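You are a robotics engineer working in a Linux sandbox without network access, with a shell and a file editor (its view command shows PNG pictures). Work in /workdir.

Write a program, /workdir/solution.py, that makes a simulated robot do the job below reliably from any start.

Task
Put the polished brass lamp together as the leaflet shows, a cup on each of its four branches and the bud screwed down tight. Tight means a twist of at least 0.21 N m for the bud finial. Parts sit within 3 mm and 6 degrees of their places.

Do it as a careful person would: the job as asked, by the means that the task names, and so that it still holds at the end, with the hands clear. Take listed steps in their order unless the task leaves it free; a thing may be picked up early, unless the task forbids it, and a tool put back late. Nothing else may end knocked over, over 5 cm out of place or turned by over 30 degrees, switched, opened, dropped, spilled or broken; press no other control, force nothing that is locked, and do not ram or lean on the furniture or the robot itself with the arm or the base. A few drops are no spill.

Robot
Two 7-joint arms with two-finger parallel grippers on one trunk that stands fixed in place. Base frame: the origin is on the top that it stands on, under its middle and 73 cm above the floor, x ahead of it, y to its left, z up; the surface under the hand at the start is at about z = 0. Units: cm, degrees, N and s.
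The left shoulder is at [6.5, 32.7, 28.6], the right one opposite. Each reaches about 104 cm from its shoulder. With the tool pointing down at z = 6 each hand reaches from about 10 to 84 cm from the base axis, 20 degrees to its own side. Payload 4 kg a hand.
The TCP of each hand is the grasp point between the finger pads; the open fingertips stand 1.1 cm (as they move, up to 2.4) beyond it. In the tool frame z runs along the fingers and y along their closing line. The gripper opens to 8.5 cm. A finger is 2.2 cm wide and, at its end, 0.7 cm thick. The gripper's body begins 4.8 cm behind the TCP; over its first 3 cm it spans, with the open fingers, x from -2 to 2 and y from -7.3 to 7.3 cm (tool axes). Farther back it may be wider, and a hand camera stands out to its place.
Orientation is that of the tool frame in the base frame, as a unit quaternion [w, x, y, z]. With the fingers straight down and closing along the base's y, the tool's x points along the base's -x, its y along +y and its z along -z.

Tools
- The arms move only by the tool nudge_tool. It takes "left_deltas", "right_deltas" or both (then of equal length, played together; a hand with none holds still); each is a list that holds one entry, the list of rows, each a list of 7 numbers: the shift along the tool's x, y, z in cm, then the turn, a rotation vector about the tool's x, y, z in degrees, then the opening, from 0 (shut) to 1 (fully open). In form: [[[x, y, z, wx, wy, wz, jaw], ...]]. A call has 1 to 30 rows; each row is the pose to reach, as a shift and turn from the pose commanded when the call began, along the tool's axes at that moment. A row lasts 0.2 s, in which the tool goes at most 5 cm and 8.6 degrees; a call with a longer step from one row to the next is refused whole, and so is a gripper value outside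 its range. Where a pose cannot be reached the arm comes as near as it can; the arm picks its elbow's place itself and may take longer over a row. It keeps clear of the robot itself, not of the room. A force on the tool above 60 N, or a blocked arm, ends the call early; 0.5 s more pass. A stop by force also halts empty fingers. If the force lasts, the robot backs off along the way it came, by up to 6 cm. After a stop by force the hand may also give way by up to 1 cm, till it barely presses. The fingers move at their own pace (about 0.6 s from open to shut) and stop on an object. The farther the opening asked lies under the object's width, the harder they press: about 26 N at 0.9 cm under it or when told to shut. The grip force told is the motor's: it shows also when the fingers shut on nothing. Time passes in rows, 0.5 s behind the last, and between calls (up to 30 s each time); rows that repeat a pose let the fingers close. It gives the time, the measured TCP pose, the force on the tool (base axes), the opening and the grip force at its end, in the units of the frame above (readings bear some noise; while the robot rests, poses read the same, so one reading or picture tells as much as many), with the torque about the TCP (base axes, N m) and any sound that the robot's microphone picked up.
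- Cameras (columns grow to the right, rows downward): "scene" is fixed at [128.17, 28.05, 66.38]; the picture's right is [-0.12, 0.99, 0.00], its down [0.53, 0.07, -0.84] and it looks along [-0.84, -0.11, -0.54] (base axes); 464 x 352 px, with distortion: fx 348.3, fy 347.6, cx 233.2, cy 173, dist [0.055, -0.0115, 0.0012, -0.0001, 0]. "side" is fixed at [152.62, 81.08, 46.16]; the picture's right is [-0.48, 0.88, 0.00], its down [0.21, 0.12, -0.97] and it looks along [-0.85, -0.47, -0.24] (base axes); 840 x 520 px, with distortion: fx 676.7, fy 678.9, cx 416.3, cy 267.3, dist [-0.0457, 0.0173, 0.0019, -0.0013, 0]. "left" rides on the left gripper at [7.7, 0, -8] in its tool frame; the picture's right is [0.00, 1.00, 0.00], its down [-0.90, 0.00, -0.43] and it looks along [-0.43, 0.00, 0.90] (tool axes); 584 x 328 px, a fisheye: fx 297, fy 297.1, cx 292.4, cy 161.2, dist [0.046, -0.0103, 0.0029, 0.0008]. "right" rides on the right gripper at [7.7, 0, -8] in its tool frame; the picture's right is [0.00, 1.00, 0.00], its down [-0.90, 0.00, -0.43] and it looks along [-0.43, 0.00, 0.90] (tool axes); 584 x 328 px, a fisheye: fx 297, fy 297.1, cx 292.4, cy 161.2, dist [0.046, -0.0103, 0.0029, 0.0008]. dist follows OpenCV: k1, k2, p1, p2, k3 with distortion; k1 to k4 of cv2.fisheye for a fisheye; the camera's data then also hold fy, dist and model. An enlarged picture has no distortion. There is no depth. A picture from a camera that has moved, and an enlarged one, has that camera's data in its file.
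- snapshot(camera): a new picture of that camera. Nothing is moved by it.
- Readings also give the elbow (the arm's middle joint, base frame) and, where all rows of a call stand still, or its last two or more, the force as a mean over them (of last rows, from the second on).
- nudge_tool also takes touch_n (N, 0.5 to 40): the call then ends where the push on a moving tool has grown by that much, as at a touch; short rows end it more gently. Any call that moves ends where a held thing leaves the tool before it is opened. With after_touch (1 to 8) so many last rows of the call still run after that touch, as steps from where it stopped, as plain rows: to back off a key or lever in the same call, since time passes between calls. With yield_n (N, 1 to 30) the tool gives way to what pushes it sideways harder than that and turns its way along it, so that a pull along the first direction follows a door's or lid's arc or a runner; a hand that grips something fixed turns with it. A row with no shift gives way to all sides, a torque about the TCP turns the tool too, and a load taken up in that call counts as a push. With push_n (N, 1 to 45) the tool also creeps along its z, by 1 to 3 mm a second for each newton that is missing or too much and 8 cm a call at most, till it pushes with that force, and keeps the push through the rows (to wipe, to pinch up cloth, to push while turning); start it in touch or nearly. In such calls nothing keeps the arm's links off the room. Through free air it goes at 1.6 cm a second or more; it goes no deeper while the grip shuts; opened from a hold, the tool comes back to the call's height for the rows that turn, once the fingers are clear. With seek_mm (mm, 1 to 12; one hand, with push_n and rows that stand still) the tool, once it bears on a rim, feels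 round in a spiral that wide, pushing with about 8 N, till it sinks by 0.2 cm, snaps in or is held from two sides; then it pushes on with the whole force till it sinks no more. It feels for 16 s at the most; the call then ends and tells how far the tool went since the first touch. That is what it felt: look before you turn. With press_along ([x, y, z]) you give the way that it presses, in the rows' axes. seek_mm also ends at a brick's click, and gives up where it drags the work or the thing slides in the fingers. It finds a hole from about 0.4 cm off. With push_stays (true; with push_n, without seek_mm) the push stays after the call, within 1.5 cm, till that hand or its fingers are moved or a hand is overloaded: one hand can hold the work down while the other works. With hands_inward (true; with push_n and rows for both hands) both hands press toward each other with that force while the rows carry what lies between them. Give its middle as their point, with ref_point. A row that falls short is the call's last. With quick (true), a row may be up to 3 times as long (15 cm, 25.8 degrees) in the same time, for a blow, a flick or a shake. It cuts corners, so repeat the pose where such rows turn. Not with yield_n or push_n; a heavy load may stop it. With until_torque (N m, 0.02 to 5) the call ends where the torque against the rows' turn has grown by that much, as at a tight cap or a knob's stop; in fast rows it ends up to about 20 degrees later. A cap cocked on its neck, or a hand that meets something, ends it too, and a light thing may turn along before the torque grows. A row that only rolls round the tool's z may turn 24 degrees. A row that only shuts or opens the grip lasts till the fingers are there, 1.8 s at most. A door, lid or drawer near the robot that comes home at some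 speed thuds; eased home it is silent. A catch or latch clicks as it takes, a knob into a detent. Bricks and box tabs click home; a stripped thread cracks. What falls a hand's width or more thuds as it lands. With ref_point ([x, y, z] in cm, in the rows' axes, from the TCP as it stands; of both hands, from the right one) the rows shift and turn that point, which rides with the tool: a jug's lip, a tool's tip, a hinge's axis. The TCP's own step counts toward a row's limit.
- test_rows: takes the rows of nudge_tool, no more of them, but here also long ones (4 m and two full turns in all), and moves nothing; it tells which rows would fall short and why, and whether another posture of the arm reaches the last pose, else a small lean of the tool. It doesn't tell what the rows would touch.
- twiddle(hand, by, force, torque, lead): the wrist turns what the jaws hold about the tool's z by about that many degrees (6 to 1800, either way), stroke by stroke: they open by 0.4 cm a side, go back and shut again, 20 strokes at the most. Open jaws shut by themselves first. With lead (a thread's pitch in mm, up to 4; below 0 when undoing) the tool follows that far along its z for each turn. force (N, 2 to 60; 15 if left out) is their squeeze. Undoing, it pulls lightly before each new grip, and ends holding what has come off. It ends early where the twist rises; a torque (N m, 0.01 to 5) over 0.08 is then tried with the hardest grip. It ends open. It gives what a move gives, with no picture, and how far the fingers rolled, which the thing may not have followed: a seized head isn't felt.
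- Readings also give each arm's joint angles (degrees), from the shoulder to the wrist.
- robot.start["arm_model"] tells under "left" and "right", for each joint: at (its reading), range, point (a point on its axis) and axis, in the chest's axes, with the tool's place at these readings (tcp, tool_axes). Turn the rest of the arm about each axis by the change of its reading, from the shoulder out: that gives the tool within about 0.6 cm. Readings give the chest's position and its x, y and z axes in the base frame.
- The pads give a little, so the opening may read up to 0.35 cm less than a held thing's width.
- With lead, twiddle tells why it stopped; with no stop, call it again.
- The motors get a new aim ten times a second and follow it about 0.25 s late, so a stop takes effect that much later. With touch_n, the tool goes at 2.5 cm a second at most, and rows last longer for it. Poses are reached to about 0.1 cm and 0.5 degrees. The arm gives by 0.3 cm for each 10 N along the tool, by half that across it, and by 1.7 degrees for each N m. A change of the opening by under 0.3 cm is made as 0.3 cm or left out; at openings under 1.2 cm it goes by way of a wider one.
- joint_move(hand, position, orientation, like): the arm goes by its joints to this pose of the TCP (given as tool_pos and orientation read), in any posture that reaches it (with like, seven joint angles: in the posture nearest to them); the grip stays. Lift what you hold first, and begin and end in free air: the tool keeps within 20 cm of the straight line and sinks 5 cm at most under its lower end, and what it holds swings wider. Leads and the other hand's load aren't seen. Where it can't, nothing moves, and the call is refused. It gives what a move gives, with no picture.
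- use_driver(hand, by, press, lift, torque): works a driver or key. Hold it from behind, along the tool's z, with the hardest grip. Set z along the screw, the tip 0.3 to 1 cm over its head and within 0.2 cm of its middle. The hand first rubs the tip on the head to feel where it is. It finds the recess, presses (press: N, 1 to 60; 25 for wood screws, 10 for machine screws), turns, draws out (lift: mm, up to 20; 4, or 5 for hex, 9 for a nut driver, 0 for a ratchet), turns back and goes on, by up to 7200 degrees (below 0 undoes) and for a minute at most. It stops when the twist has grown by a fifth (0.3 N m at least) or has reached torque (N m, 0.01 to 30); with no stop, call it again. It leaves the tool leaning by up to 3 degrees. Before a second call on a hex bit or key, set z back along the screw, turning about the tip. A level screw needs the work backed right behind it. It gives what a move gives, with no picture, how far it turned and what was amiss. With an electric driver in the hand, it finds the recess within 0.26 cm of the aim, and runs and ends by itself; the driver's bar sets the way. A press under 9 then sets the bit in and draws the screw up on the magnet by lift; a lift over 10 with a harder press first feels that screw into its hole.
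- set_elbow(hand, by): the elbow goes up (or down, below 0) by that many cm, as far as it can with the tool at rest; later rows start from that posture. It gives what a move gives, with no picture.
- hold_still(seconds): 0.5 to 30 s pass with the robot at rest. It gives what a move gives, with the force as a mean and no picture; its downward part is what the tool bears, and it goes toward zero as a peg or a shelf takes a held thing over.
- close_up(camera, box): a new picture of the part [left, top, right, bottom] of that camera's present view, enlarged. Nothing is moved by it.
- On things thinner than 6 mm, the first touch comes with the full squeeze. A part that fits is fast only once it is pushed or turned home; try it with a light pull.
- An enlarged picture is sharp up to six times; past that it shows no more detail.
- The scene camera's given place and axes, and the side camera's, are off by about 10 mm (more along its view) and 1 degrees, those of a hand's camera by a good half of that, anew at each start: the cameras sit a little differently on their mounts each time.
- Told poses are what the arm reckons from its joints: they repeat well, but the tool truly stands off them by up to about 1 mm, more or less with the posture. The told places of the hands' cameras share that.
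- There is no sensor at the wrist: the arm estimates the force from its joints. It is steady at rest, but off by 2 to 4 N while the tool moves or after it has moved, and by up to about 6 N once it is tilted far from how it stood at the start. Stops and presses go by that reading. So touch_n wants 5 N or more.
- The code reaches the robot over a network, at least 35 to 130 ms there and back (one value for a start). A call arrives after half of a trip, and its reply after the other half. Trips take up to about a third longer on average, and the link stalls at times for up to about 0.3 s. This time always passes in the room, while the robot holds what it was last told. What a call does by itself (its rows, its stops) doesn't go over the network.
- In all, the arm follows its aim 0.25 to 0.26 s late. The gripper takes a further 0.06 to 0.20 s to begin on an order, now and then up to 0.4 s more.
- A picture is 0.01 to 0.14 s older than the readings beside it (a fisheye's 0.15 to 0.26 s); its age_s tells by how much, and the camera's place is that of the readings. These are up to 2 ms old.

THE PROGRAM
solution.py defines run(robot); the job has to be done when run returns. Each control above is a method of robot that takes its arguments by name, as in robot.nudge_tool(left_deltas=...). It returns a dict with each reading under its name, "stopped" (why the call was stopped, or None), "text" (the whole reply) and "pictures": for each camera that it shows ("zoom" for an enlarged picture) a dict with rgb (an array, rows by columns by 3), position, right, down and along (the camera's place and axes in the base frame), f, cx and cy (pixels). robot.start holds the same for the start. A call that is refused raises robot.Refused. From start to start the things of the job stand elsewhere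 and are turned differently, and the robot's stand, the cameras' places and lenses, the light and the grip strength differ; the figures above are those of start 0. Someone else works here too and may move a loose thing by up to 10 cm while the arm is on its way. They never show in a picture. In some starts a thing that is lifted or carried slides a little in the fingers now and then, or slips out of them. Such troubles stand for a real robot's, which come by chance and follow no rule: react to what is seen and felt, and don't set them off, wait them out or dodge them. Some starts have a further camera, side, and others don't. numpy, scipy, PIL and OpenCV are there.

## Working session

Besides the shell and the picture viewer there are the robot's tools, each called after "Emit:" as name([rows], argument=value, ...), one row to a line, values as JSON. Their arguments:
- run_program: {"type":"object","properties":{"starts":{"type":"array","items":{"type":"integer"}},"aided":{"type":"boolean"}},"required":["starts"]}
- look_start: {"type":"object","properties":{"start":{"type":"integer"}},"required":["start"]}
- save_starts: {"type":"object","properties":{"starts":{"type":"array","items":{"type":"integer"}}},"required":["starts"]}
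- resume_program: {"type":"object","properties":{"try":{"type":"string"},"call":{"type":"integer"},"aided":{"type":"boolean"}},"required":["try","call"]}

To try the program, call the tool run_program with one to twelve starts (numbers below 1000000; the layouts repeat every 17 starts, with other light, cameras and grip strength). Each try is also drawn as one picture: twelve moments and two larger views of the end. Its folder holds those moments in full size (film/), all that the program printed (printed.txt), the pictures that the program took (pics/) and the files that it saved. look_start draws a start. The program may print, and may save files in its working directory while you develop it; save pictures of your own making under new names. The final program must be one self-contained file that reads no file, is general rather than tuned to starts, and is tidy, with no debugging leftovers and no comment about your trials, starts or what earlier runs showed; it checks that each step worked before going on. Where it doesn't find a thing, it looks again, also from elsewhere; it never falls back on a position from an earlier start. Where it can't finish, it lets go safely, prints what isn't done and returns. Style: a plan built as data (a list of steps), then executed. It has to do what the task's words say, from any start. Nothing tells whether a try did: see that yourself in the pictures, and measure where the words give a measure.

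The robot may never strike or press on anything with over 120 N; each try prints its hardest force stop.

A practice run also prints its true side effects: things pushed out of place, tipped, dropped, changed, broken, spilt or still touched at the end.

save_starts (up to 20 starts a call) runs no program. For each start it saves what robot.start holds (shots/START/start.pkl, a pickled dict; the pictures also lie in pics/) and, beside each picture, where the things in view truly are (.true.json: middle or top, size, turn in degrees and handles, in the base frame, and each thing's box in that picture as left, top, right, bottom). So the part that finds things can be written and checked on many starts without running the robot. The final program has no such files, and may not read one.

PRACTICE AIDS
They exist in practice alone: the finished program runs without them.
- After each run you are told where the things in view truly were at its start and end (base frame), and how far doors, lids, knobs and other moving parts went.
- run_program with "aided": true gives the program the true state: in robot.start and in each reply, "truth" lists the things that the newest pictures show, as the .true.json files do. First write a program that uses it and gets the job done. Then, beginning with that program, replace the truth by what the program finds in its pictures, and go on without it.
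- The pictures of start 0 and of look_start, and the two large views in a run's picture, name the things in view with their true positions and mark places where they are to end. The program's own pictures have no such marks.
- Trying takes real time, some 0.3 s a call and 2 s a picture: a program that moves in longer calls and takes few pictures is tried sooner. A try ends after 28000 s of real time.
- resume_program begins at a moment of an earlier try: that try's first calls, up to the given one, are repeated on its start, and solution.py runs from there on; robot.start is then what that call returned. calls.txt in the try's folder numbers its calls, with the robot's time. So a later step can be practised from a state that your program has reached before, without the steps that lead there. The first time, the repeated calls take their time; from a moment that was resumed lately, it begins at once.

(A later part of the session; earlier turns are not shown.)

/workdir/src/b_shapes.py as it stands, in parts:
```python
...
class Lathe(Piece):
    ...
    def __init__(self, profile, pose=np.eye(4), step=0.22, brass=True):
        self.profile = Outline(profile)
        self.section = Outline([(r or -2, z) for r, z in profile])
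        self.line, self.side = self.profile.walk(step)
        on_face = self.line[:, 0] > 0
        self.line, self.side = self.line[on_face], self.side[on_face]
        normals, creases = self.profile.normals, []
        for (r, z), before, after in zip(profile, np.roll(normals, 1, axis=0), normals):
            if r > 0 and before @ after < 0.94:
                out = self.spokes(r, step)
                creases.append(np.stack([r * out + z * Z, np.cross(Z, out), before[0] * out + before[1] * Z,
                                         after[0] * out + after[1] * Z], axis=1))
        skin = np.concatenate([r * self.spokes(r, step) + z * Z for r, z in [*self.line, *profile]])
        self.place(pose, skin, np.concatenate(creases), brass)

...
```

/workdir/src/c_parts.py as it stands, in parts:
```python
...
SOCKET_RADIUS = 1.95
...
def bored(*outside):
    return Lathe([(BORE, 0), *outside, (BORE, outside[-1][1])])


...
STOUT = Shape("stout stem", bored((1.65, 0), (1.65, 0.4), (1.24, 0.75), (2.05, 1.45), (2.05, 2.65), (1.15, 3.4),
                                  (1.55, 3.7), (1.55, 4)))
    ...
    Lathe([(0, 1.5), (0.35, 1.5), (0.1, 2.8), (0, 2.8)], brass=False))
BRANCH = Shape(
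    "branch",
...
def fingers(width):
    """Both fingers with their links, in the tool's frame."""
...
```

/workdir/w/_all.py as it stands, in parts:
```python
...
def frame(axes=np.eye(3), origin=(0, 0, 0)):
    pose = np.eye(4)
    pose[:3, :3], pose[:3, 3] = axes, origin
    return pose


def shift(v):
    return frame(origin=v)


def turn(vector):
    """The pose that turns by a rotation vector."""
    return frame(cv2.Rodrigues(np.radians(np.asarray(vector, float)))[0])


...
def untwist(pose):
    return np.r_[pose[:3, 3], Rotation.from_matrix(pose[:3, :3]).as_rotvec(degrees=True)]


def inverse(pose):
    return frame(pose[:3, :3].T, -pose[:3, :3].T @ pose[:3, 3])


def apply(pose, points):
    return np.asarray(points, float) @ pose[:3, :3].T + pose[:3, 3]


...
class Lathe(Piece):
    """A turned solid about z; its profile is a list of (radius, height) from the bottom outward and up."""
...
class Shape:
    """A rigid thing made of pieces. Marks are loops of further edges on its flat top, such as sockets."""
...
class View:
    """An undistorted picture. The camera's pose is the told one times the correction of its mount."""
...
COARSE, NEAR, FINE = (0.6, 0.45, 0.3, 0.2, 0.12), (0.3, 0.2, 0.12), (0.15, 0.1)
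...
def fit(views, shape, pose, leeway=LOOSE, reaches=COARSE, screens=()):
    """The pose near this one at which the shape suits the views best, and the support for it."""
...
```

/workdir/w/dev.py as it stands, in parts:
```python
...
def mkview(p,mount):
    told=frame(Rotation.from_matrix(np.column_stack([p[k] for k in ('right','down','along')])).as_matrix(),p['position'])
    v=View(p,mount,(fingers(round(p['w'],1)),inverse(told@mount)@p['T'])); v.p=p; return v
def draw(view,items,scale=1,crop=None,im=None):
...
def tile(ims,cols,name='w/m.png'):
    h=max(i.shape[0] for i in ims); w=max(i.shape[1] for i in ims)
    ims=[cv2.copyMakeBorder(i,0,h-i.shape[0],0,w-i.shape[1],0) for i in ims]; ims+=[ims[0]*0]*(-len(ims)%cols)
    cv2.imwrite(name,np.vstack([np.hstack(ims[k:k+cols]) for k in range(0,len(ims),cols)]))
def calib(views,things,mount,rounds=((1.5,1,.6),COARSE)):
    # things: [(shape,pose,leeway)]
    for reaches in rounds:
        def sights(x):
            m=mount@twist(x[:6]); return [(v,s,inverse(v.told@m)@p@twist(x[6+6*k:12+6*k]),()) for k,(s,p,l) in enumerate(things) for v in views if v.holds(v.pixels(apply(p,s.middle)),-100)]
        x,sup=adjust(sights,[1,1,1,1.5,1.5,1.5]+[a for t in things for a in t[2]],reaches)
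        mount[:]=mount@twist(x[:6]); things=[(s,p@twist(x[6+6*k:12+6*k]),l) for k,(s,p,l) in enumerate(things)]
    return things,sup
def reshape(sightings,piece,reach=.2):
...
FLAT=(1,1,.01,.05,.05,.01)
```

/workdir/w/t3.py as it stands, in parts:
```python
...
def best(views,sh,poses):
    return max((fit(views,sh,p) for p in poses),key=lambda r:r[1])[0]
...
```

```bash
cd /workdir; cat src/explib.py w/e4.py w/t3.py
```

```text
import numpy as np, time, os, sys, pickle
from scipy.spatial.transform import Rotation as Rot
A=np.array
def unit(v): v=A(v,float); return v/np.linalg.norm(v)
def T(R,p):
    M=np.eye(4); M[:3,:3]=R; M[:3,3]=p; return M
def rv(v): return Rot.from_rotvec(np.radians(v)).as_matrix()
def down(yaw,tilt=0):
    # yaw: heading of the camera side (tool x); tilt>0: fingers point toward the heading
    R=A([[1,0,0],[0,-1,0],[0,0,-1.]])
    return rv([0,0,yaw])@R@rv([0,tilt,0])
CAM=T(A([[0,1,0],[-.9033,0,-.429],[-.429,0,.9033]]).T,[7.7,0,-8])
class H:
    def __init__(s,robot,side):
        s.r=robot; s.side=side; s.jaw=1; s.upd(robot.start)
    def upd(s,r):
        q=r[s.side+'_orientation']; s.T=T(Rot.from_quat([*q[1:],q[0]]).as_matrix(),r[s.side+'_tool_pos']); s.last=r; s.q=A(r[s.side+'_joint angles'])
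    def rows(s,G,jaw=None,step=4.5,ang=8):
        D=np.linalg.inv(s.T)@G; w=np.degrees(Rot.from_matrix(D[:3,:3]).as_rotvec())
        n=int(max(1,np.ceil(np.linalg.norm(D[:3,3])/step),np.ceil(np.linalg.norm(w)/ang)))
        return [[*(D[:3,3]*k/n),*(w*k/n),s.jaw if jaw is None else jaw] for k in range(1,n+1)]
    def go(s,G,jaw=None,step=4.5,ang=8,hold=1,**kw):
        if jaw is not None: s.jaw=jaw
        while True:
            rows=s.rows(G,None,step,ang); more=len(rows)>28; rows=rows[:28]
            if not more: rows+=[rows[-1]]*hold
            r=s.r.nudge_tool(**{s.side+'_deltas':[[[float(x) for x in w] for w in rows]]},**kw); s.upd(r)
            if r['stopped'] or not more: break
        D=np.linalg.inv(G)@s.T
        print(s.side,'at',s.T[:3,3],'err',D[:3,3].round(2),np.degrees(Rot.from_matrix(D[:3,:3]).as_rotvec()).round(2),'q',s.q,'F',r[s.side+'_wrist_force'],'w',r[s.side+'_grip_width'],r['stopped'] or '')
        return r
    def view(s,target,yaw,pitch,dist):
        # camera looks at target; pitch = angle of the view from straight down, toward -heading
        R=down(yaw,25.4-pitch); C=T(R,[0,0,0])@CAM
        return T(R,A(target)-dist*C[:3,2]-C[:3,3])
    def zoom(s,target,size):
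        c=s.r.start['pictures'][s.side]; C=s.T@CAM; p=C[:3,:3].T@(A(target)-C[:3,3])
        r=np.hypot(*p[:2]); th=np.arctan2(r,p[2]); k=c['dist']; td=th*(1+k[0]*th**2+k[1]*th**4+k[2]*th**6+k[3]*th**8)
        u=c['cx']+c['f']*td*p[0]/max(r,1e-9); v=c['cy']+c['f']*td*p[1]/max(r,1e-9); h=size/2/np.linalg.norm(p)*c['f']
        return s.r.close_up(camera=s.side,box=[int(max(0,u-h)),int(max(0,v-h)),int(min(584,u+h)),int(min(328,v+h))])
def Rz(a):
    c,s=np.cos(a),np.sin(a); o=np.zeros_like(c); return np.stack([c,-s,o,s,c,o,o,o,o+1],-1).reshape(*np.shape(a),3,3)
def Ry(a):
    c,s=np.cos(a),np.sin(a); o=np.zeros_like(c); return np.stack([c,o,s,o,o+1,o,-s,o,c],-1).reshape(*np.shape(a),3,3)
SIGN={'left':A([-1,1,1,1,1,1,1]),'right':A([1,1,-1,1,-1,1,-1])}
def ik(side,G):
    S=A([6,33 if side=='left' else -33,28.6]); W=G[:3,3]-30.95*G[:3,2]; d=np.linalg.norm(W-S); n=(W-S)/d; L1,L2=42.07,31.43
    a=(L1**2-L2**2+d*d)/2/d
    if a>=L1: return []
    h=np.sqrt(L1**2-a*a); u=unit(A([0,0,1])-n[2]*n); v=np.cross(n,u); out=[]
    for psi in (0,15,-15,30,-30,50,-50,70,-70):
        E=S+a*n+h*(np.cos(np.radians(psi))*u+np.sin(np.radians(psi))*v)
        z1=unit(E-S); z2=unit(W-E); y=unit(np.cross(z1,z2)); R3=np.column_stack([np.cross(y,z1),y,z1]); q4=np.arccos(z1@z2)
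        Rw=(R3@Ry(q4)).T@G[:3,:3]@np.diag([-1,-1,1])
        def zyz(R,f): return [np.arctan2(f*R[1,2],f*R[0,2]),f*np.arccos(np.clip(R[2,2],-1,1)),np.arctan2(f*R[2,1],-f*R[2,0])]
        for f in (1,-1):
            for g in (1,-1):
                q=np.degrees([*zyz(R3,f),q4,*zyz(Rw,g)])*SIGN[side]
                m=min((A([175,126,175,145,175,117,175])-abs(q)))
                if m>0: out.append((abs(psi)/30+max(0,25-m)/5+abs(q[2])/200+abs(q[4])/200,q))
    return [q for c,q in sorted(out,key=lambda x:x[0])]
def jump(s,G):
    qs=ik(s.side,G); q=Rot.from_matrix(G[:3,:3]).as_quat()
    try: r=s.r.joint_move(hand=s.side,position=[float(x) for x in G[:3,3]],orientation=[float(x) for x in (q[3],*q[:3])],like=[float(x) for x in qs[0]])
    except Exception as e: print('refused',G[:3,3],qs[:1],repr(e)); return None
    s.upd(r); D=np.linalg.inv(G)@s.T
    print(s.side,'jump',s.T[:3,3],'err',D[:3,3].round(2),np.degrees(Rot.from_matrix(D[:3,:3]).as_rotvec()).round(2),'q',s.q,'like',qs[0].round(),r['clock'],r['stopped'] or '')
    return r
H.jump=jump
np.set_printoptions(suppress=True,linewidth=200,precision=3)
LOG=[]
def keep(h,r,tag):
    p=list(r['pictures'].values())[0]; LOG.append(dict(p,tag=tag,side=h.side if h else None,T=h.T.copy() if h else None,q=h.q.copy() if h else None,w=h.last[h.side+'_grip_width'] if h else None))
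def save(): pickle.dump(LOG,open('log.pkl','wb'))
def lookfrom(target,along,dist,up=(0,0,1)):
    z=unit(along); y=-unit(A(up)-z*(z@A(up))); C=T(np.column_stack([np.cross(y,z),y,z]),A(target)-dist*z)
    return C@np.linalg.inv(CAM)
def shift(G,v): G=G.copy(); G[:3,3]+=v; return G
def run(robot):
    R=H(robot,'right'); L=H(robot,'left'); t=time.time()
    tr={}
    for x in robot.start['truth']: tr.setdefault(x['name'],[]).append(A(x['centre']))
    F=tr['lamp foot'][0]
    def z(h,p,s,tag):
        try: keep(h,h.zoom(p,s),tag)
        except Exception as e: print(tag,e)
    R.jump(T(down(-150),[30,-55,42]))
    for yaw,pitch,dist in [(90,45,36),(150,25,40),(-160,15,42),(60,25,40),(0,25,40),(100,70,34),(110,5,42)]:
        if not L.jump(L.view(F*[1,1,.7],yaw,pitch,dist)): continue
        keep(L,robot.snapshot(camera='left'),'wide'); z(L,F,26,'foot'); z(L,F*[1,1,.2],15,'footbase'); z(L,F*[1,1,1.9],6,'tip')
    for yaw,pitch,dist in [(180,0,24),(90,45,26),(0,30,26),(-90,45,26),(90,70,24),(-90,70,24)]:
        b=A([20.8,1.3,3.3])
        if not L.jump(L.view(b,yaw,pitch,dist)): continue
        z(L,b,11,'branch holder'); keep(L,robot.snapshot(camera='left'),'wide')
    for yaw,pitch,dist in [(90,0,20),(0,20,22),(-90,20,22),(45,45,24)]:
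        b=A([16.3,9.5,1.5])
        if not L.jump(L.view(b,yaw,pitch,dist)): continue
        z(L,b,11,'branch flat'); keep(L,robot.snapshot(camera='left'),'wide')
    L.jump(T(down(-90),[35,30,42]))
    for yaw,pitch,dist in [(-90,45,36),(-150,25,40),(160,15,42),(-60,25,40),(0,25,40),(-110,5,42)]:
        if not R.jump(R.view(F*[1,1,.7],yaw,pitch,dist)): continue
        keep(R,robot.snapshot(camera='right'),'wide'); z(R,F,26,'foot'); z(R,F*[1,1,.2],15,'footbase'); z(R,F*[1,1,1.9],6,'tip')
    for yaw,pitch,dist in [(-90,68,24),(0,60,22),(-45,30,24)]:
        b=tr['slim lamp stem'][0]
        if not R.jump(R.view(b,yaw,pitch,dist)): continue
        z(R,b,8,'slim'); keep(R,robot.snapshot(camera='right'),'wide')
    P=A([40,-25,35.])
    R.jump(T(down(-90),P)); L.jump(lookfrom(P+[0,0,12],[0,-1,0],48,(0,0,-1)))
    for yaw,jaw in ((-90,1),(-90,0),(0,1)):
        R.go(T(down(yaw),P),jaw,hold=5); z(L,P+[0,0,13],36,f'grip{yaw}_{jaw}'); LOG[-1]['other']=R.T.copy(); LOG[-1]['ow']=R.last['right_grip_width']
    save(); print(time.time()-t)
exec(open('/workdir/w/dev.py').read())
import io, contextlib
L4=pickle.load(open('runs/004_start5/log.pkl','rb')); L6=pickle.load(open('runs/006_start6/log.pkl','rb')); L8=pickle.load(open('runs/008_start8/log.pkl','rb')); M8=pickle.load(open('w/mount8.pkl','rb'))
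m=np.eye(4); V4=[mkview(p,m) for p in L4 if p['tag']!='wide']
th=[(HUB,shift([31,-26,.8]),(1,1,.01,.05,.05,5)),(STOUT,shift([38.9,-24.4,.8]),FLAT),(DISH,shift([40.4,-46,.8]),FLAT),(CUP,shift([29,-35.5,.8]),FLAT)]
th,sup=calib([v for v in V4 if v.p['tag']=='board'],th,m,((1.5,1,.6),COARSE,COARSE)); print(untwist(m),sup,[untwist(t[1]) for t in th])
ims=[]
def sideview(n,sh,dz):
    p=[p for p in L6 if p['tag']==n+' side'][0]; v=View(p,np.eye(4),(fingers(1),shift([99,0,0]))); best=None
    c=apply(p['other'],[0,0,dz])
    for a,b in product((-.6,0,.6),repeat=2):
        q,s=fit([v],sh,shift(c-sh.middle+[a,0,b]),(1,1,1,1,1,1))
        if best is None or s>best[1]: best=q,s
    return v,best[0]
def held(n,sh,dz):
    p=[p for p in L6 if p['tag']==n+' own'][0]; v=mkview(p,np.eye(4)); best=None; c=apply(p['T'],[0,0,dz])
    for a,b,d in product((-.6,0,.6),(-.6,0,.6),(0,30,60) if sh is HUB else (0,)):
        q,s=fit([v],sh,shift(c-sh.middle+[a,0,b])@turn(d*Z),(1,1,1,1,1,20))
        if best is None or s>best[1]: best=q,s
    return v,best[0]
def best(views,sh,poses):
    return max((fit(views,sh,p) for p in poses),key=lambda r:r[1])[0]
lying=lambda sh,c,tilt:[shift(c)@turn(a*Z)@turn(tilt*Y)@shift(-sh.middle) for a in range(0,360,20)]
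jobs=[]
for (sh,pose,_),n,dz in zip(th,('branch hub','stout lamp stem','crown dish','wick cup'),(1.1,1.4,1.0,1.4)):
    jobs.append((sh,[(v,pose) for v in V4 if v.p['tag']==n]+[sideview(n,sh,dz),held(n,sh,dz)]))
vb=[v for v in V4 if v.p['tag']=='bud finial']; pb=best(vb[:6],BUD,lying(BUD,[48.7,-36.9,1.2],106)); print('bud',apply(pb,BUD.middle),pb[:3,2])
jobs.append((BUD,[(v,pb) for v in vb]+[sideview('bud finial',BUD,-.3),held('bud finial',BUD,-.3)]))
vb=[v for v in V4 if v.p['tag']=='slim lamp stem']; pb=best(vb[:6],SLIM,lying(SLIM,[12.6,-25.2,1.2],88)); print('slim',apply(pb,SLIM.middle),pb[:3,2])
v8=[mkview(p,M8['right']) for p in L8 if p['tag']=='slim']; p8=fit(v8,SLIM,shift([23.6,-37.3,.8]))[0]
jobs.append((SLIM,[(v,pb) for v in vb]+[(v,p8) for v in v8[::-1]]))
for sh,S in jobs:
    profs=[pc.profile.corners.copy() for pc in sh.pieces]; marks=sh.marks; H=profs[0][:,1].max(); print(sh.name)
    for it in range(5):
        s2=Shape('x',*[Lathe([tuple(c) for c in pr],brass=pc.brass,step=.12) for pr,pc in zip(profs,sh.pieces)]); s2.marks=marks
        S=[(v,fit([v],s2,p,(.1,.1,.1,.3,.3,.5) if i<len(S)-2 or sh is SLIM else (.5,.5,.5,1,1,1),NEAR)[0]) for i,(v,p) in enumerate(S)]
        with contextlib.redirect_stdout(io.StringIO()):
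            new=reshape([(v,s2,p) for v,p in S+[S[-2]]*4],s2.pieces[0],.2 if it<2 else .1)
        old=profs[0]; new[old[:,0]==0,0]=0; new[old[:,1]==0,1]=0; new[old[:,1]==H,1]=H
        if old[0,0]>0: new[0,0]=new[-1,0]
        profs[0]=new
    print('  ',[tuple(c) for c in new.round(2).tolist()])
    ims.append([draw(v,[(s2,p)],290,sh.radius*1.1) for v,p in (S[6],S[-2],S[-1])])
tile([i[k] for k in range(3) for i in ims],6)
```

```bash
cd /workdir; cat > w/t4.py <<'E'
exec(open('/workdir/w/dev.py').read())
L4=pickle.load(open('runs/004_start5/log.pkl','rb')); L6=pickle.load(open('runs/006_start6/log.pkl','rb'))
print([p['tag'] for p in L6])
from collections import Counter
print(Counter(p['tag'] for p in L4))
ims=[]
for n in ('wick cup','crown dish'):
    for t in (' side',' below',' own'):
        p=[p for p in L6 if p['tag']==n+t][0]; ims.append(cv2.resize(p['rgb'][:,:,::-1],(500,500*p['rgb'].shape[0]//p['rgb'].shape[1])))
tile(ims,3)
E
python w/t4.py
```

```text
['grip-90_1', 'grip-90_0.5', 'grip-90_0', 'grip0_1', 'own', 'grip0_0.5', 'own', 'grip0_0', 'own', 'stout lamp stem own', 'stout lamp stem side', 'stout lamp stem below', 'branch hub own', 'branch hub side', 'branch hub below', 'slim lamp stem own', 'slim lamp stem side', 'slim lamp stem below', 'crown dish own', 'crown dish side', 'crown dish below', 'wick cup own', 'wick cup side', 'wick cup below', 'bud finial own', 'bud finial side', 'bud finial below']
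Counter({'wide': 12, 'board': 12, 'stout lamp stem': 12, 'branch hub': 12, 'crown dish': 12, 'bud finial': 12, 'wick cup': 12, 'slim lamp stem': 12})
```

View /workdir/w/m.png

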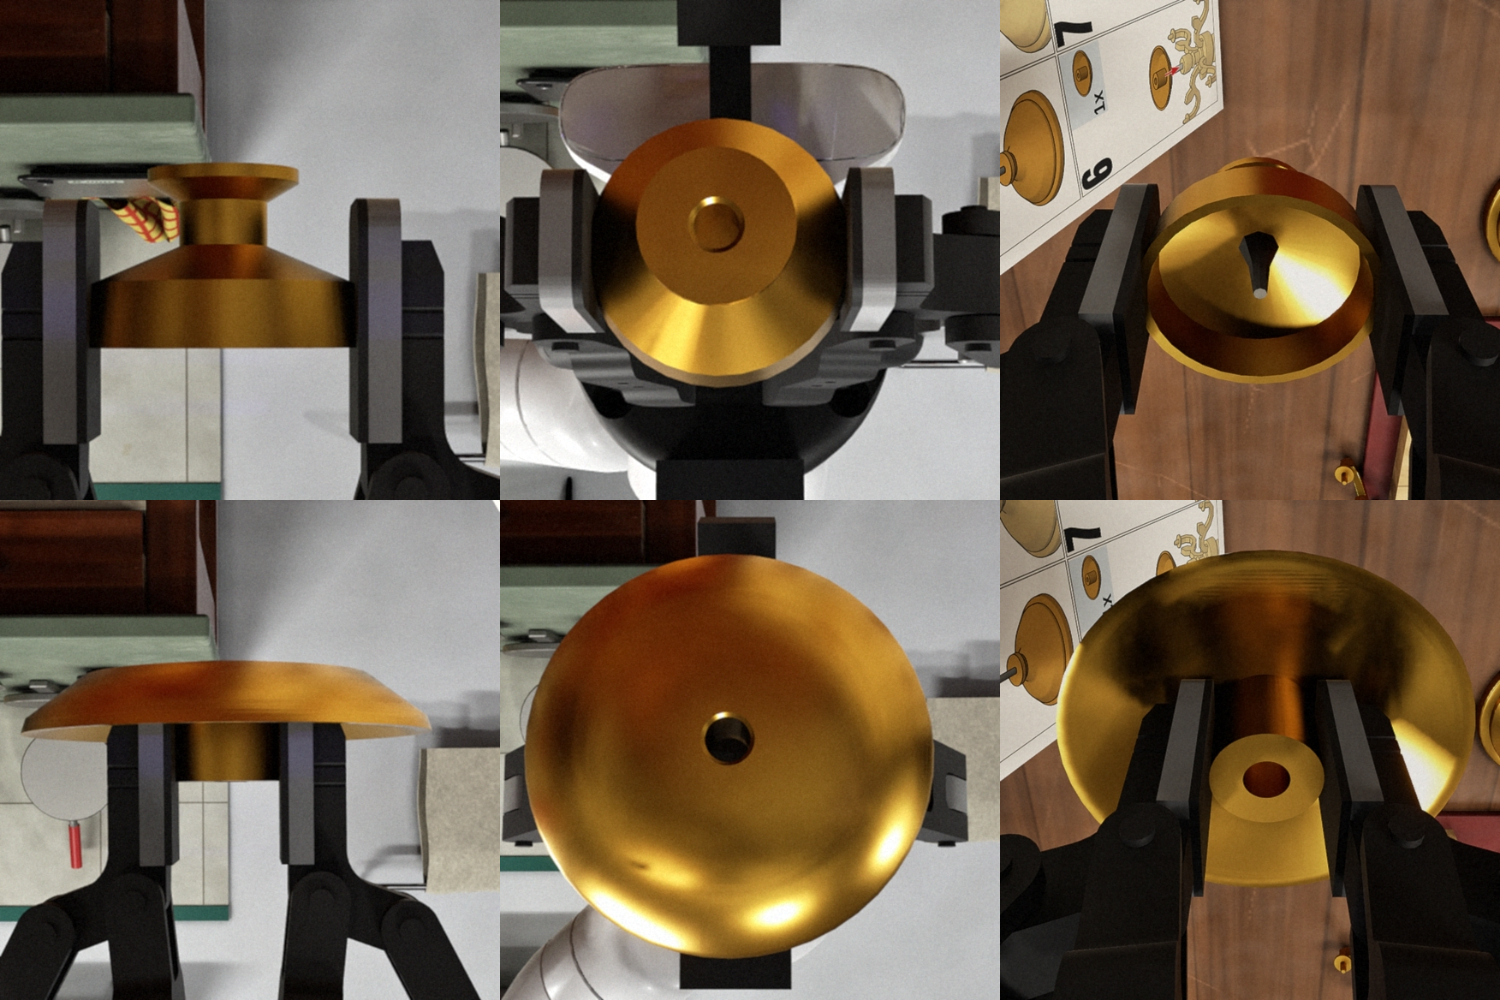

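```bash
cd /workdir; python - <<'E'
import json,glob
t=json.load(open(sorted(glob.glob('shots/6/pics/*scene*.true.json'))[0]))
for x in (t if isinstance(t,list) else t['things']): print({k:v for k,v in x.items() if k!='box'})
E
cat > w/t4.py <<'E'
exec(open('/workdir/w/dev.py').read())
L4=pickle.load(open('runs/004_start5/log.pkl','rb'))
ims=[]
for n in ('wick cup','crown dish'):
    for p in [p for p in L4 if p['tag']==n][::2]:
        ims.append(cv2.resize(p['rgb'][:,:,::-1],(400,400*p['rgb'].shape[0]//p['rgb'].shape[1])))
tile(ims,4)
E
python w/t4.py
```

```text
{'name': 'lamp foot', 'centre': [19.8, 4.9, 10.1], 'size': [13.6, 13.6, 20.2], 'yaw': 175.0, 'tilt': 0, 'foot_top_z': [0.0, 20.2]}
{'name': 'stout lamp stem', 'centre': [41.7, -19.1, 2.8], 'size': [4.3, 4.3, 4.0], 'yaw': 6.0, 'tilt': 0, 'foot_top_z': [0.8, 4.8]}
{'name': 'branch hub', 'centre': [28.5, -16.9, 1.9], 'size': [6.0, 6.0, 2.2], 'yaw': -28.0, 'tilt': 0, 'foot_top_z': [0.8, 3.0]}
{'name': 'slim lamp stem', 'centre': [17.6, -17.4, 3.3], 'size': [2.6, 2.6, 5.0], 'yaw': 158.0, 'tilt': 0, 'foot_top_z': [0.8, 5.8]}
{'name': 'crown dish', 'centre': [37.2, -36.3, 2.0], 'size': [8.6, 8.6, 2.4], 'yaw': -84.0, 'tilt': 0, 'foot_top_z': [0.8, 3.2]}
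{'name': 'lamp branch', 'centre': [33.9, 37.3, 2.1], 'size': [8.7, 1.8, 5.2], 'yaw': -60.0, 'tilt': 19, 'foot_top_z': [-1.7, 6.0]}
{'name': 'lamp branch', 'centre': [21.9, 35.0, 1.5], 'size': [8.7, 1.8, 5.2], 'yaw': 176.0, 'tilt': 90, 'foot_top_z': [0.3, 2.7]}
{'name': 'lamp branch', 'centre': [18.5, 23.8, 1.5], 'size': [8.7, 1.8, 5.2], 'yaw': 144.0, 'tilt': 90, 'foot_top_z': [0.3, 2.7]}
{'name': 'lamp branch', 'centre': [26.8, 45.2, 1.1], 'size': [8.7, 1.8, 5.2], 'yaw': 150.0, 'tilt': 109, 'foot_top_z': [-0.9, 3.1]}
{'name': 'wick cup', 'centre': [28.3, -26.9, 2.2], 'size': [4.4, 4.2, 2.8], 'yaw': -88.0, 'tilt': 0, 'foot_top_z': [0.8, 3.6]}
{'name': 'wick cup', 'centre': [28.5, -34.9, 2.2], 'size': [4.4, 4.2, 2.8], 'yaw': -88.0, 'tilt': 0, 'foot_top_z': [0.8, 3.6]}
{'name': 'wick cup', 'centre': [20.3, -27.2, 2.2], 'size': [4.4, 4.2, 2.8], 'yaw': -88.0, 'tilt': 0, 'foot_top_z': [0.8, 3.6]}
{'name': 'wick cup', 'centre': [20.6, -35.2, 2.2], 'size': [4.4, 4.2, 2.8], 'yaw': -88.0, 'tilt': 0, 'foot_top_z': [0.8, 3.6]}
{'name': 'bud finial', 'centre': [36.8, -24.2, 3.4], 'size': [3.1, 3.1, 5.2], 'yaw': -88.0, 'tilt': 0, 'foot_top_z': [0.8, 6.0]}
{'name': 'brass lamp leaflet', 'centre': [57.2, -24.9, 13.3], 'size': [42.0, 19.3, 26.5], 'yaw': -88.0, 'tilt': 0, 'foot_top_z': [0.0, 26.5]}
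{'name': 'lamp parts board', 'centre': [29.8, -26.4, 0.4], 'size': [26.0, 28.0, 0.8], 'yaw': -88.0, 'tilt': 0, 'foot_top_z': [0.0, 0.8]}
```

View /workdir/w/m.png

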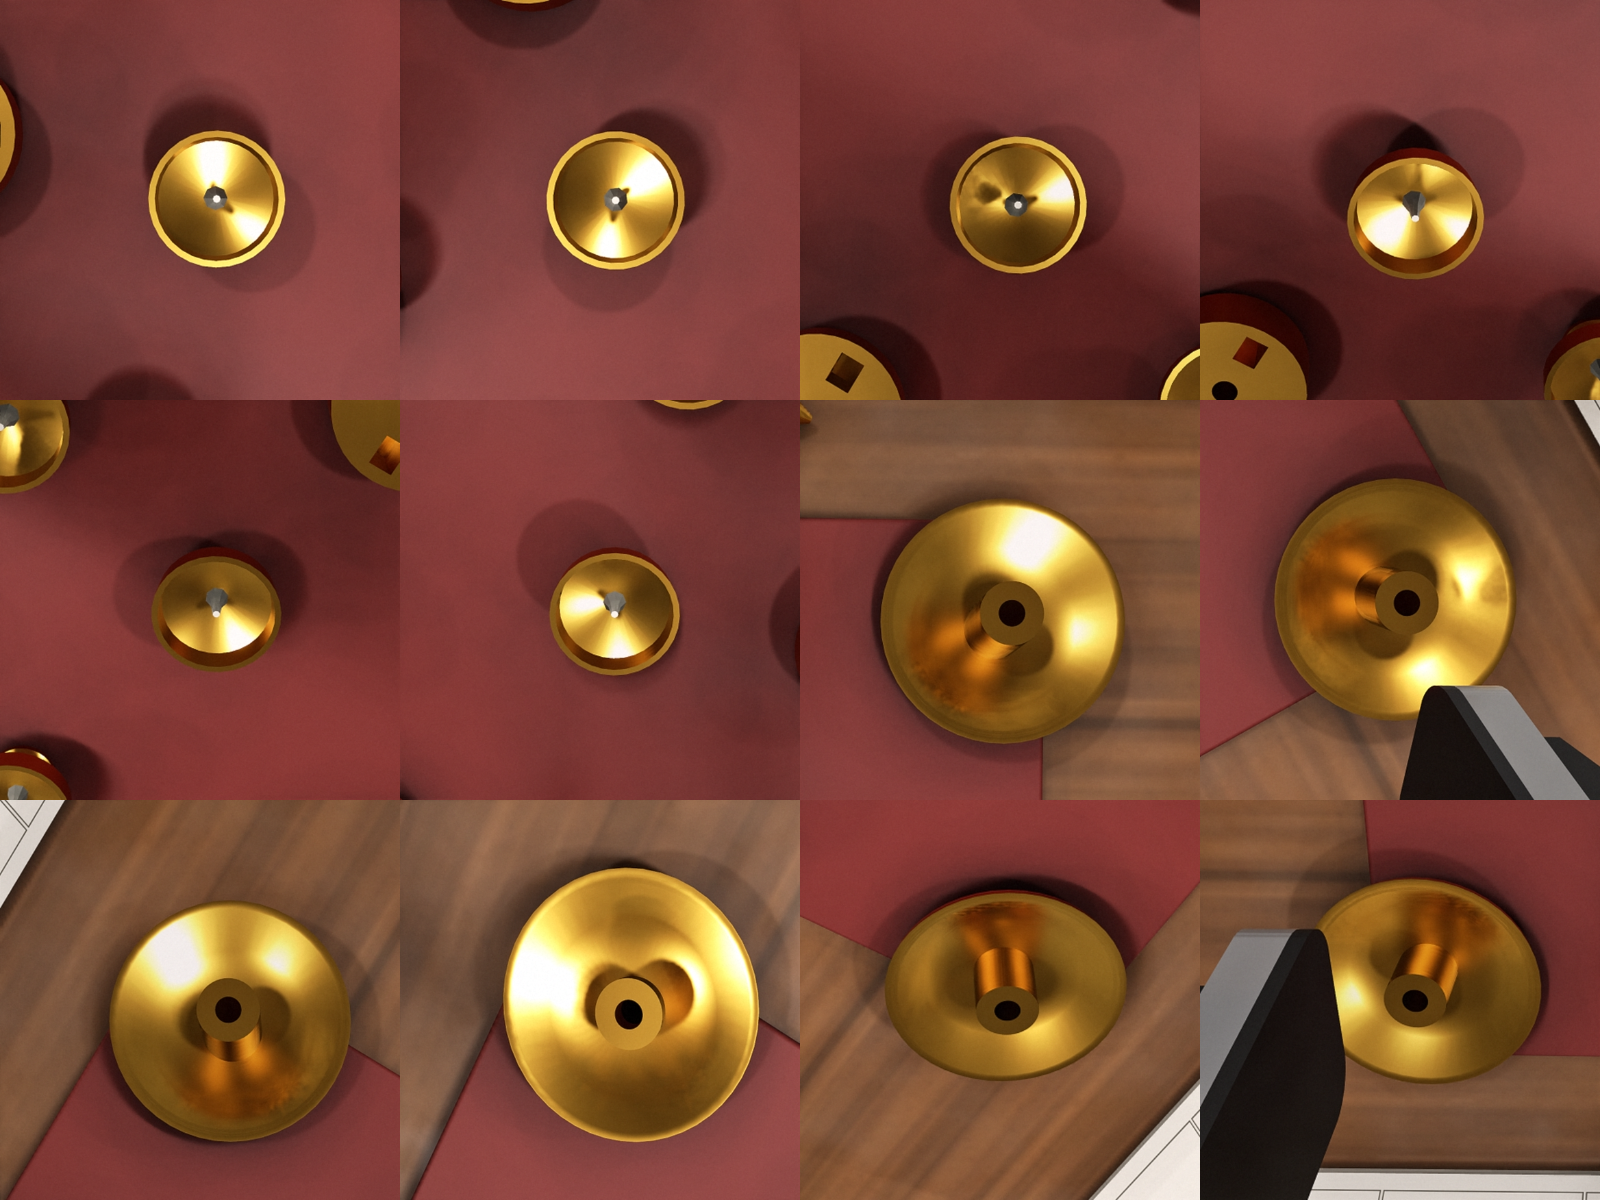

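```bash
cd /workdir; python - <<'E'
import re
s=open('src/c_parts.py').read()
a=s.index('STOUT = '); b=s.index('BRANCH = ')
s=s[:a]+'''STOUT = Shape("stout stem", bored((1.68, 0), (1.69, 0.4), (1.3, 0.7), (2.07, 1.47), (2.07, 2.74), (1.17, 3.41),
                                  (1.58, 3.69), (1.6, 4)))
HUB = Shape("hub", bored((2.8, 0), (2.96, 0.29), (2.96, 2.2)), marks=[
    apply(turn(90 * k * Z), [(SOCKET_RADIUS + a * 0.54, b * 0.44, 2.2) for a, b in ((1, 1), (-1, 1), (-1, -1), (1, -1))])
    for k in range(4)])
SLIM = Shape("slim stem", bored((1.2, 0), (1.2, 0.37), (0.79, 0.67), (0.79, 1.98), (1.15, 2.28), (0.79, 2.57),
                                (1.29, 3.27), (1.29, 4.59), (1.08, 5)))
DISH = Shape("dish", bored((2, 0), (3.6, 0.44), (4.3, 1.26), (4.16, 1.26), (3.5, 0.66), (2, 0.3), (1.09, 0.28), (1.09, 2.4)))
BUD = Shape("bud", Lathe([(0, 0), (1.09, 0), (1.08, 0.3), (1.49, 0.6), (1.47, 1.81), (0.77, 2.3), (1.15, 3.1), (0.71, 3.94),
                          (0.13, 5.2), (0, 5.2)]))
CUP = Shape(
    "cup",
    Lathe([(0, 0), (1.18, 0), (1.18, 0.2), (0.67, 0.5), (0.67, 1.2), (2.0, 1.8), (2.1, 2.8), (1.92, 2.8), (1.82, 2.0),
           (0.4, 1.5), (0, 1.5)]),
    Lathe([(0, 1.5), (0.38, 1.5), (0.1, 2.6), (0, 2.6)], brass=False))
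'''+s[b:]
open('src/c_parts.py','w').write(s)
E
cat > w/t4.py <<'E'
exec(open('/workdir/w/dev.py').read())
import io, contextlib
L4=pickle.load(open('runs/004_start5/log.pkl','rb')); L6=pickle.load(open('runs/006_start6/log.pkl','rb'))
m=np.eye(4); V4=[mkview(p,m) for p in L4 if p['tag']!='wide']
th=[(HUB,shift([31,-26,.8]),(1,1,.01,.05,.05,5)),(STOUT,shift([38.9,-24.4,.8]),FLAT),(DISH,shift([40.4,-46,.8]),FLAT),(CUP,shift([29,-35.5,.8]),FLAT)]
th,sup=calib([v for v in V4 if v.p['tag']=='board'],th[:2],m,((1.5,1,.6),COARSE,COARSE)); print(untwist(m),sup,[untwist(t[1]) for t in th])
th,sup=calib([v for v in V4 if v.p['tag'] in ('branch hub','stout lamp stem')],th[:2],m,(NEAR,)); print(untwist(m),sup,[untwist(t[1]) for t in th])
pickle.dump(m,open('w/mount4.pkl','wb'))
ims=[]
for n,sh,c in (('wick cup',CUP,[29,-35.5,.8]),('crown dish',DISH,[40.4,-46,.8])):
    vs=[v for v in V4 if v.p['tag']==n]
    pose,s=fit(vs,sh,shift(c),FLAT); print(untwist(pose),s)
    profs=[pc.profile.corners.copy() for pc in sh.pieces]; H=profs[0][:,1].max()
    for it in range(4):
        s2=Shape('x',*[Lathe([tuple(c) for c in pr],brass=pc.brass,step=.12) for pr,pc in zip(profs,sh.pieces)])
        pose,s=fit(vs,s2,pose,(.3,.3,.05,.1,.1,.1),NEAR); print(s,untwist(pose))
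        for k in range(len(profs)):
            with contextlib.redirect_stdout(io.StringIO() if it<3 else sys.stdout):
                new=reshape([(v,s2,pose) for v in vs],s2.pieces[k],.15 if it<2 else .08)
            old=profs[k]; new[old[:,0]==0,0]=0; new[old[:,1]==0,1]=0; new[old[:,1]==H,1]=H
            if old[0,0]>0: new[0,0]=new[-1,0]
            profs[k]=new
    ims+=[draw(v,[(s2,pose)],400,sh.radius*1.1) for v in vs[::3]]
tile(ims,4)
E
python w/t4.py
```

```text
[-0.823 -0.164 -0.913 -0.193  0.467 -1.77 ] 0.49975336300687234 [array([ 30.897, -25.719,   0.814,   0.007,  -0.   ,   0.982]), array([ 38.895, -23.97 ,   0.812,  -0.013,   0.011,   0.   ])]
[-0.978 -0.022 -0.981 -0.014  0.709 -2.124] 0.3887702175805323 [array([ 30.832, -25.705,   0.84 ,  -0.001,  -0.006,   1.388]), array([ 38.818, -23.902,   0.828,  -0.033,   0.028,   0.   ])]
[ 29.124 -35.313   0.808   0.004  -0.006  -0.   ] 0.19952077769472296
0.20754977597924698 [ 29.117 -35.312   0.864   0.009  -0.009  -0.   ]
0.21979188979759864 [ 29.127 -35.331   0.87    0.016  -0.005  -0.   ]
0.22384763586136427 [ 29.129 -35.352   0.889   0.017   0.033  -0.   ]
0.21403900958532787 [ 29.109 -35.381   0.991  -0.038   0.132  -0.   ]
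   [0. 0.] -> [ 0. -0.] [0. 0.]
   [1.233 0.   ] -> [ 1.247 -0.006] [2. 0.]
   [1.18 0.2 ] -> [1.18 0.2 ] [0. 0.]
   [0.67 0.5 ] -> [0.67 0.5 ] [0. 0.]
   [0.67 1.2 ] -> [0.67 1.2 ] [0. 0.]
   [2.02  1.737] -> [2.04  1.764] [51.  3.]
   [2.129 2.8  ] -> [2.131 2.805] [273.  17.]
   [1.936 2.8  ] -> [1.942 2.787] [294.  11.]
   [1.86  1.965] -> [1.866 1.956] [177.  10.]
   [0.4 1.5] -> [0.4 1.5] [0. 0.]
   [0.  1.5] -> [0.  1.5] [0. 0.]
   [0.  1.5] -> [0.  1.5] [0. 0.]
   [0.351 1.491] -> [0.357 1.492] [5. 0.]
   [0.032 2.605] -> [0.03  2.599] [19.  1.]
   [0.  2.6] -> [0.  2.6] [0. 0.]
[ 40.861 -45.784   0.804  -0.024  -0.01   -0.   ] 0.14538478548523034
0.15622616202838416 [ 40.821 -45.756   0.953  -0.123  -0.153   0.   ]
0.17874046239772473 [ 40.835 -45.771   0.93   -0.214  -0.158  -0.   ]
0.19233108252781625 [ 40.857 -45.79    0.899  -0.305  -0.081  -0.   ]
0.20658265236597428 [ 40.869 -45.797   0.888  -0.321  -0.044  -0.001]
   [0.445 0.   ] -> [0.462 0.002] [4. 0.]
   [2. 0.] -> [2. 0.] [0. 0.]
   [3.6  0.44] -> [3.6  0.44] [0. 0.]
   [4.351 1.272] -> [4.36  1.276] [918. 111.]
   [4.173 1.209] -> [4.178 1.202] [300.  47.]
   [3.509 0.659] -> [3.511 0.653] [72. 15.]
   [2.  0.3] -> [2.  0.3] [0. 0.]
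   [1.09  0.229] -> [1.092 0.226] [148.   8.]
   [1.107 2.4  ] -> [1.113 2.386] [227.  18.]
   [0.445 2.4  ] -> [0.448 2.393] [88.  9.]
```

View /workdir/w/m.png

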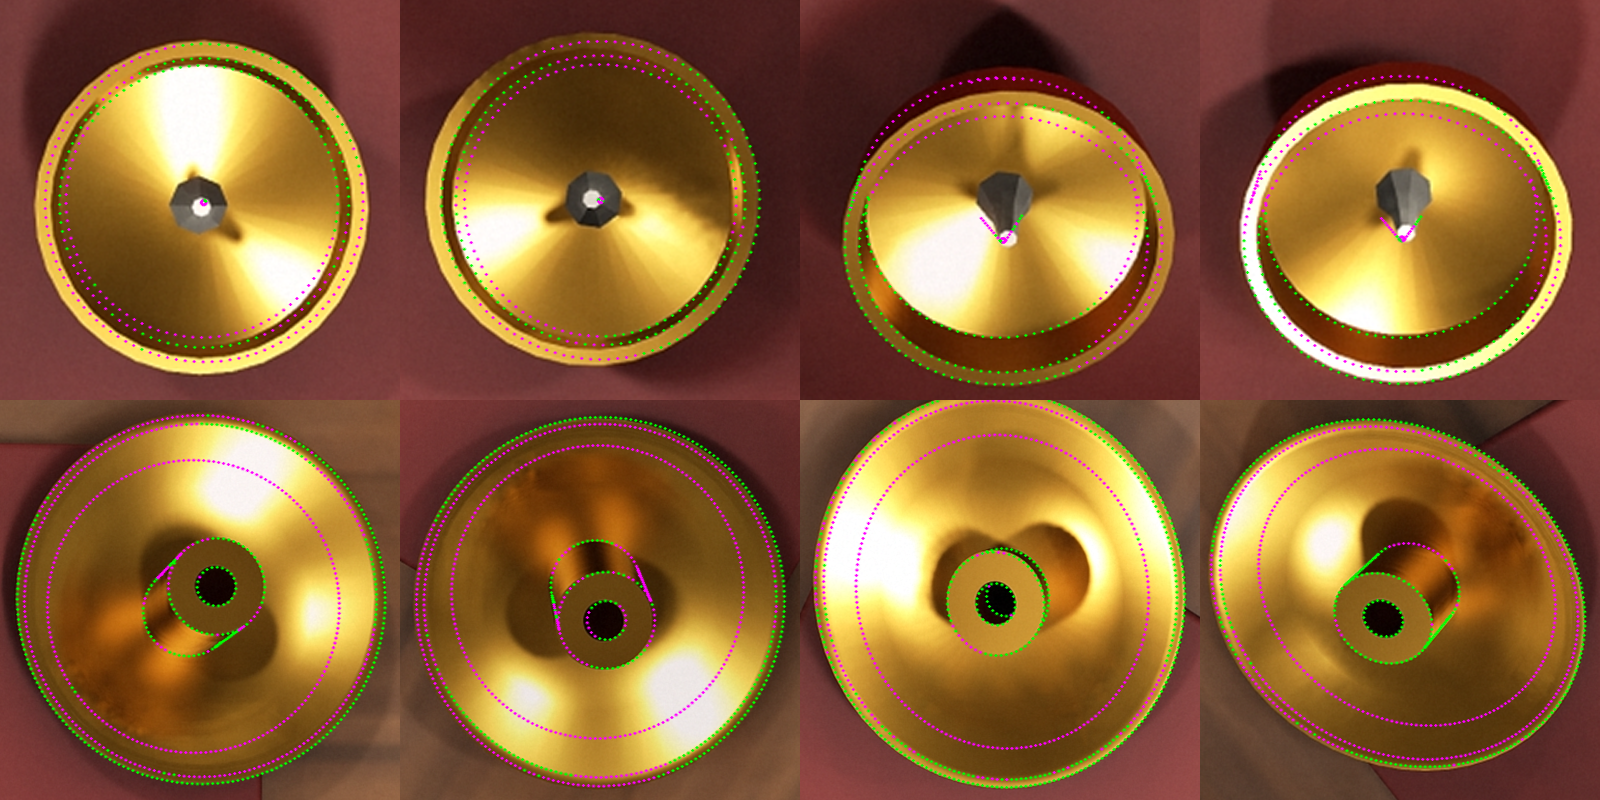

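```bash
cd /workdir; python - <<'E'
s=open('src/c_parts.py').read()
s=s.replace("(0.67, 1.2), (2.0, 1.8), (2.1, 2.8), (1.92, 2.8), (1.82, 2.0),","(0.67, 1.2), (2.12, 1.8), (2.2, 2.8), (2.0, 2.8), (1.94, 1.9),")
s=s.replace("Lathe([(0, 1.5), (0.38, 1.5), (0.1, 2.6), (0, 2.6)], brass=False)","Lathe([(0, 1.4), (0.38, 1.4), (0.38, 1.7), (0.12, 2.7), (0, 2.7)], brass=False)").replace("(0.4, 1.5), (0, 1.5)]","(0.38, 1.4), (0, 1.4)]")
s=s.replace("(4.3, 1.26), (4.16, 1.26), (3.5, 0.66), (2, 0.3), (1.09, 0.28), (1.09, 2.4)","(4.3, 1.26), (3.5, 0.66), (2, 0.25), (1.1, 0.23), (1.1, 2.4)")
open('src/c_parts.py','w').write(s)
s=open('src/b_shapes.py').read()
s=s.replace("before @ after < 0.94","before @ after < 0.8")
open('src/b_shapes.py','w').write(s)
E
cat > w/t4.py <<'E'
exec(open('/workdir/w/dev.py').read())
import io, contextlib
L4=pickle.load(open('runs/004_start5/log.pkl','rb')); L6=pickle.load(open('runs/006_start6/log.pkl','rb'))
m=pickle.load(open('w/mount4.pkl','rb')); V4=[mkview(p,m) for p in L4 if p['tag']!='wide']
def other(n,sh,dz):
    out=[]
    for t in (' side',' below',' own'):
        p=[p for p in L6 if p['tag']==n+t][0]
        if t==' own': v=mkview(p,np.eye(4)); Tt=p['T']
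        else:
            Tt=p['other']; v=View(p,np.eye(4),None); v.fingers=(fingers(4.2 if sh is CUP else 2.2),inverse(v.pose)@Tt)
        c=apply(Tt,[0,0,dz]); best=None
        up=frame(Tt[:3,:3]@np.diag([1,-1,-1]),c)
        for a,b,d in product((-.5,0,.5),repeat=3):
            q,s=fit([v],sh,shift([a,b,d])@up@shift(-sh.middle),(1,1,1,1,1,1))
            if best is None or s>best[1]: best=q,s
        print(t,best[1],untwist(inverse(up)@best[0]))
        out.append((v,best[0]))
    return out
ims=[]
for n,sh,c,dz,fix in (('wick cup',CUP,[29.1,-35.3,.8],1.4,6),('crown dish',DISH,[40.85,-45.8,.8],1.0,3)):
    vs=[v for v in V4 if v.p['tag']==n]
    S=[(v,max((fit([v],sh,shift(np.add(c,[a,b,0])),(.5,.5,.5,.5,.5,.1)) for a in (-.15,.15) for b in (-.15,.15)),key=lambda r:r[1])[0]) for v in vs]+other(n,sh,dz)
    profs=[pc.profile.corners.copy() for pc in sh.pieces]; H=profs[0][:,1].max()
    for it in range(5):
        s2=Shape('x',*[Lathe([tuple(c) for c in pr],brass=pc.brass,step=.12) for pr,pc in zip(profs,sh.pieces)])
        R=[fit([v],s2,p,(.3,.3,.3,.3,.3,.1),NEAR) for v,p in S]; S=[(v,r[0]) for (v,p),r in zip(S,R)]; print(np.array([r[1] for r in R]))
        for k in range(len(profs)):
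            with contextlib.redirect_stdout(io.StringIO() if it<4 else sys.stdout):
                new=reshape([(v,s2,p) for v,p in S+S[-3:]*2],s2.pieces[k],.15 if it<2 else .08)
            old=profs[k]; new[old[:,0]==0,0]=0; new[old[:,1]==0,1]=0; new[old[:,1]==H,1]=H
            if k==0: new[fix,0]=old[fix,0]
            if old[0,0]>0: new[0,0]=new[-1,0]
            profs[k]=new
    print(np.array([p[:3,3] for v,p in S[:12]]).T)
    ims+=[draw(v,[(s2,p)],400,sh.radius*1.1) for v,p in S[8:9]+S[-3:]]
tile(ims,4)
E
python w/t4.py
```

```text
 side 0.7105433702259848 [ 0.927 -0.462 -1.436 -0.135 -0.133 -0.   ]
 below 0.4505280575677029 [ 0.136 -0.455 -0.311 -0.158  0.049  0.   ]
 own 0.5150600890529929 [ 0.042 -0.239 -1.244 -0.002  0.058 -0.   ]
[0.595 0.552 0.603 0.585 0.585 0.586 0.63  0.641 0.615 0.61  0.651 0.641 0.713 0.45  0.511]
[0.663 0.603 0.664 0.647 0.632 0.652 0.678 0.685 0.651 0.666 0.685 0.683 0.729 0.559 0.591]
[0.695 0.624 0.695 0.68  0.659 0.688 0.687 0.696 0.657 0.682 0.697 0.688 0.732 0.561 0.601]
[0.721 0.626 0.717 0.704 0.688 0.713 0.694 0.701 0.66  0.69  0.701 0.709 0.727 0.564 0.603]
[0.727 0.634 0.723 0.711 0.697 0.72  0.694 0.703 0.66  0.7   0.706 0.714 0.726 0.572 0.609]
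   [0. 0.] -> [ 0. -0.] [0. 0.]
   [1.203 0.   ] -> [1.202 0.001] [152.  62.]
   [1.186 0.197] -> [1.185 0.197] [43. 50.]
   [0.657 0.483] -> [0.658 0.483] [ 9. 25.]
   [0.67  1.196] -> [0.671 1.196] [12. 40.]
   [2.096 1.797] -> [2.095 1.797] [426. 116.]
   [2.2 2.8] -> [2.202 2.8  ] [1267.  230.]
   [1.989 2.8  ] -> [1.988 2.8  ] [942. 190.]
   [1.898 1.996] -> [1.896 1.998] [607.  61.]
   [0.38 1.4 ] -> [0.38 1.4 ] [0. 0.]
   [0.  1.4] -> [0.  1.4] [0. 0.]
   [0.  1.4] -> [0.  1.4] [0. 0.]
   [0.438 1.417] -> [0.438 1.417] [0. 0.]
   [0.261 1.647] -> [0.257 1.647] [16.  0.]
   [0.119 2.706] -> [0.119 2.706] [146.  14.]
   [0.  2.7] -> [0.  2.7] [0. 0.]
[[ 29.061  29.289  29.057  29.018  29.014  29.045  29.196  29.139  28.889  28.955  28.895  29.048]
 [-35.329 -35.4   -35.353 -35.415 -35.393 -35.448 -35.584 -35.19  -35.214 -35.618 -35.427 -35.452]
 [  1.495   1.299   1.428   1.447   1.403   1.394   1.304   1.331   1.236   1.352   1.335   1.509]]
 side 0.41903097832704944 [ 0.504 -0.437 -1.659 -0.272  0.342  0.003]
 below 0.7235314094701616 [ 0.078 -0.455 -0.686 -0.106  0.175  0.   ]
 own 0.524233506151311 [-0.073 -0.241 -1.679 -0.995  1.06   0.002]
[0.671 0.681 0.665 0.676 0.681 0.688 0.818 0.614 0.609 0.683 0.551 0.655 0.378 0.723 0.53 ]
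[0.677 0.683 0.673 0.684 0.686 0.693 0.823 0.621 0.619 0.679 0.563 0.671 0.375 0.722 0.546]
[0.679 0.691 0.68  0.688 0.69  0.699 0.824 0.622 0.619 0.678 0.565 0.675 0.377 0.724 0.555]
[0.686 0.695 0.684 0.694 0.697 0.706 0.826 0.62  0.62  0.688 0.575 0.682 0.376 0.725 0.56 ]
[0.696 0.701 0.693 0.7   0.705 0.713 0.827 0.627 0.618 0.693 0.587 0.687 0.372 0.726 0.568]
   [0.446 0.   ] -> [ 0.447 -0.022] [59.  1.]
   [2.018 0.   ] -> [ 2.02  -0.007] [0. 5.]
   [3.56  0.473] -> [3.551 0.473] [ 4. 10.]
   [4.3   1.285] -> [4.3   1.291] [2441.  513.]
   [3.5  0.66] -> [3.5  0.66] [0. 0.]
   [2.   0.25] -> [2.   0.25] [0. 0.]
   [1.098 0.293] -> [1.099 0.299] [228.  18.]
   [1.098 2.4  ] -> [1.098 2.364] [492.  56.]
   [0.446 2.4  ] -> [0.446 2.364] [225.  29.]
[[ 40.737  40.955  40.737  40.693  40.682  40.717  40.873  40.804  40.546  40.613  40.685  40.736]
 [-45.61  -45.633 -45.65  -45.697 -45.662 -45.698 -45.84  -45.451 -45.398 -45.849 -45.708 -45.772]
 [  1.476   1.352   1.578   1.451   1.283   1.248   1.476   1.282   1.428   1.496   1.273   1.542]]
```

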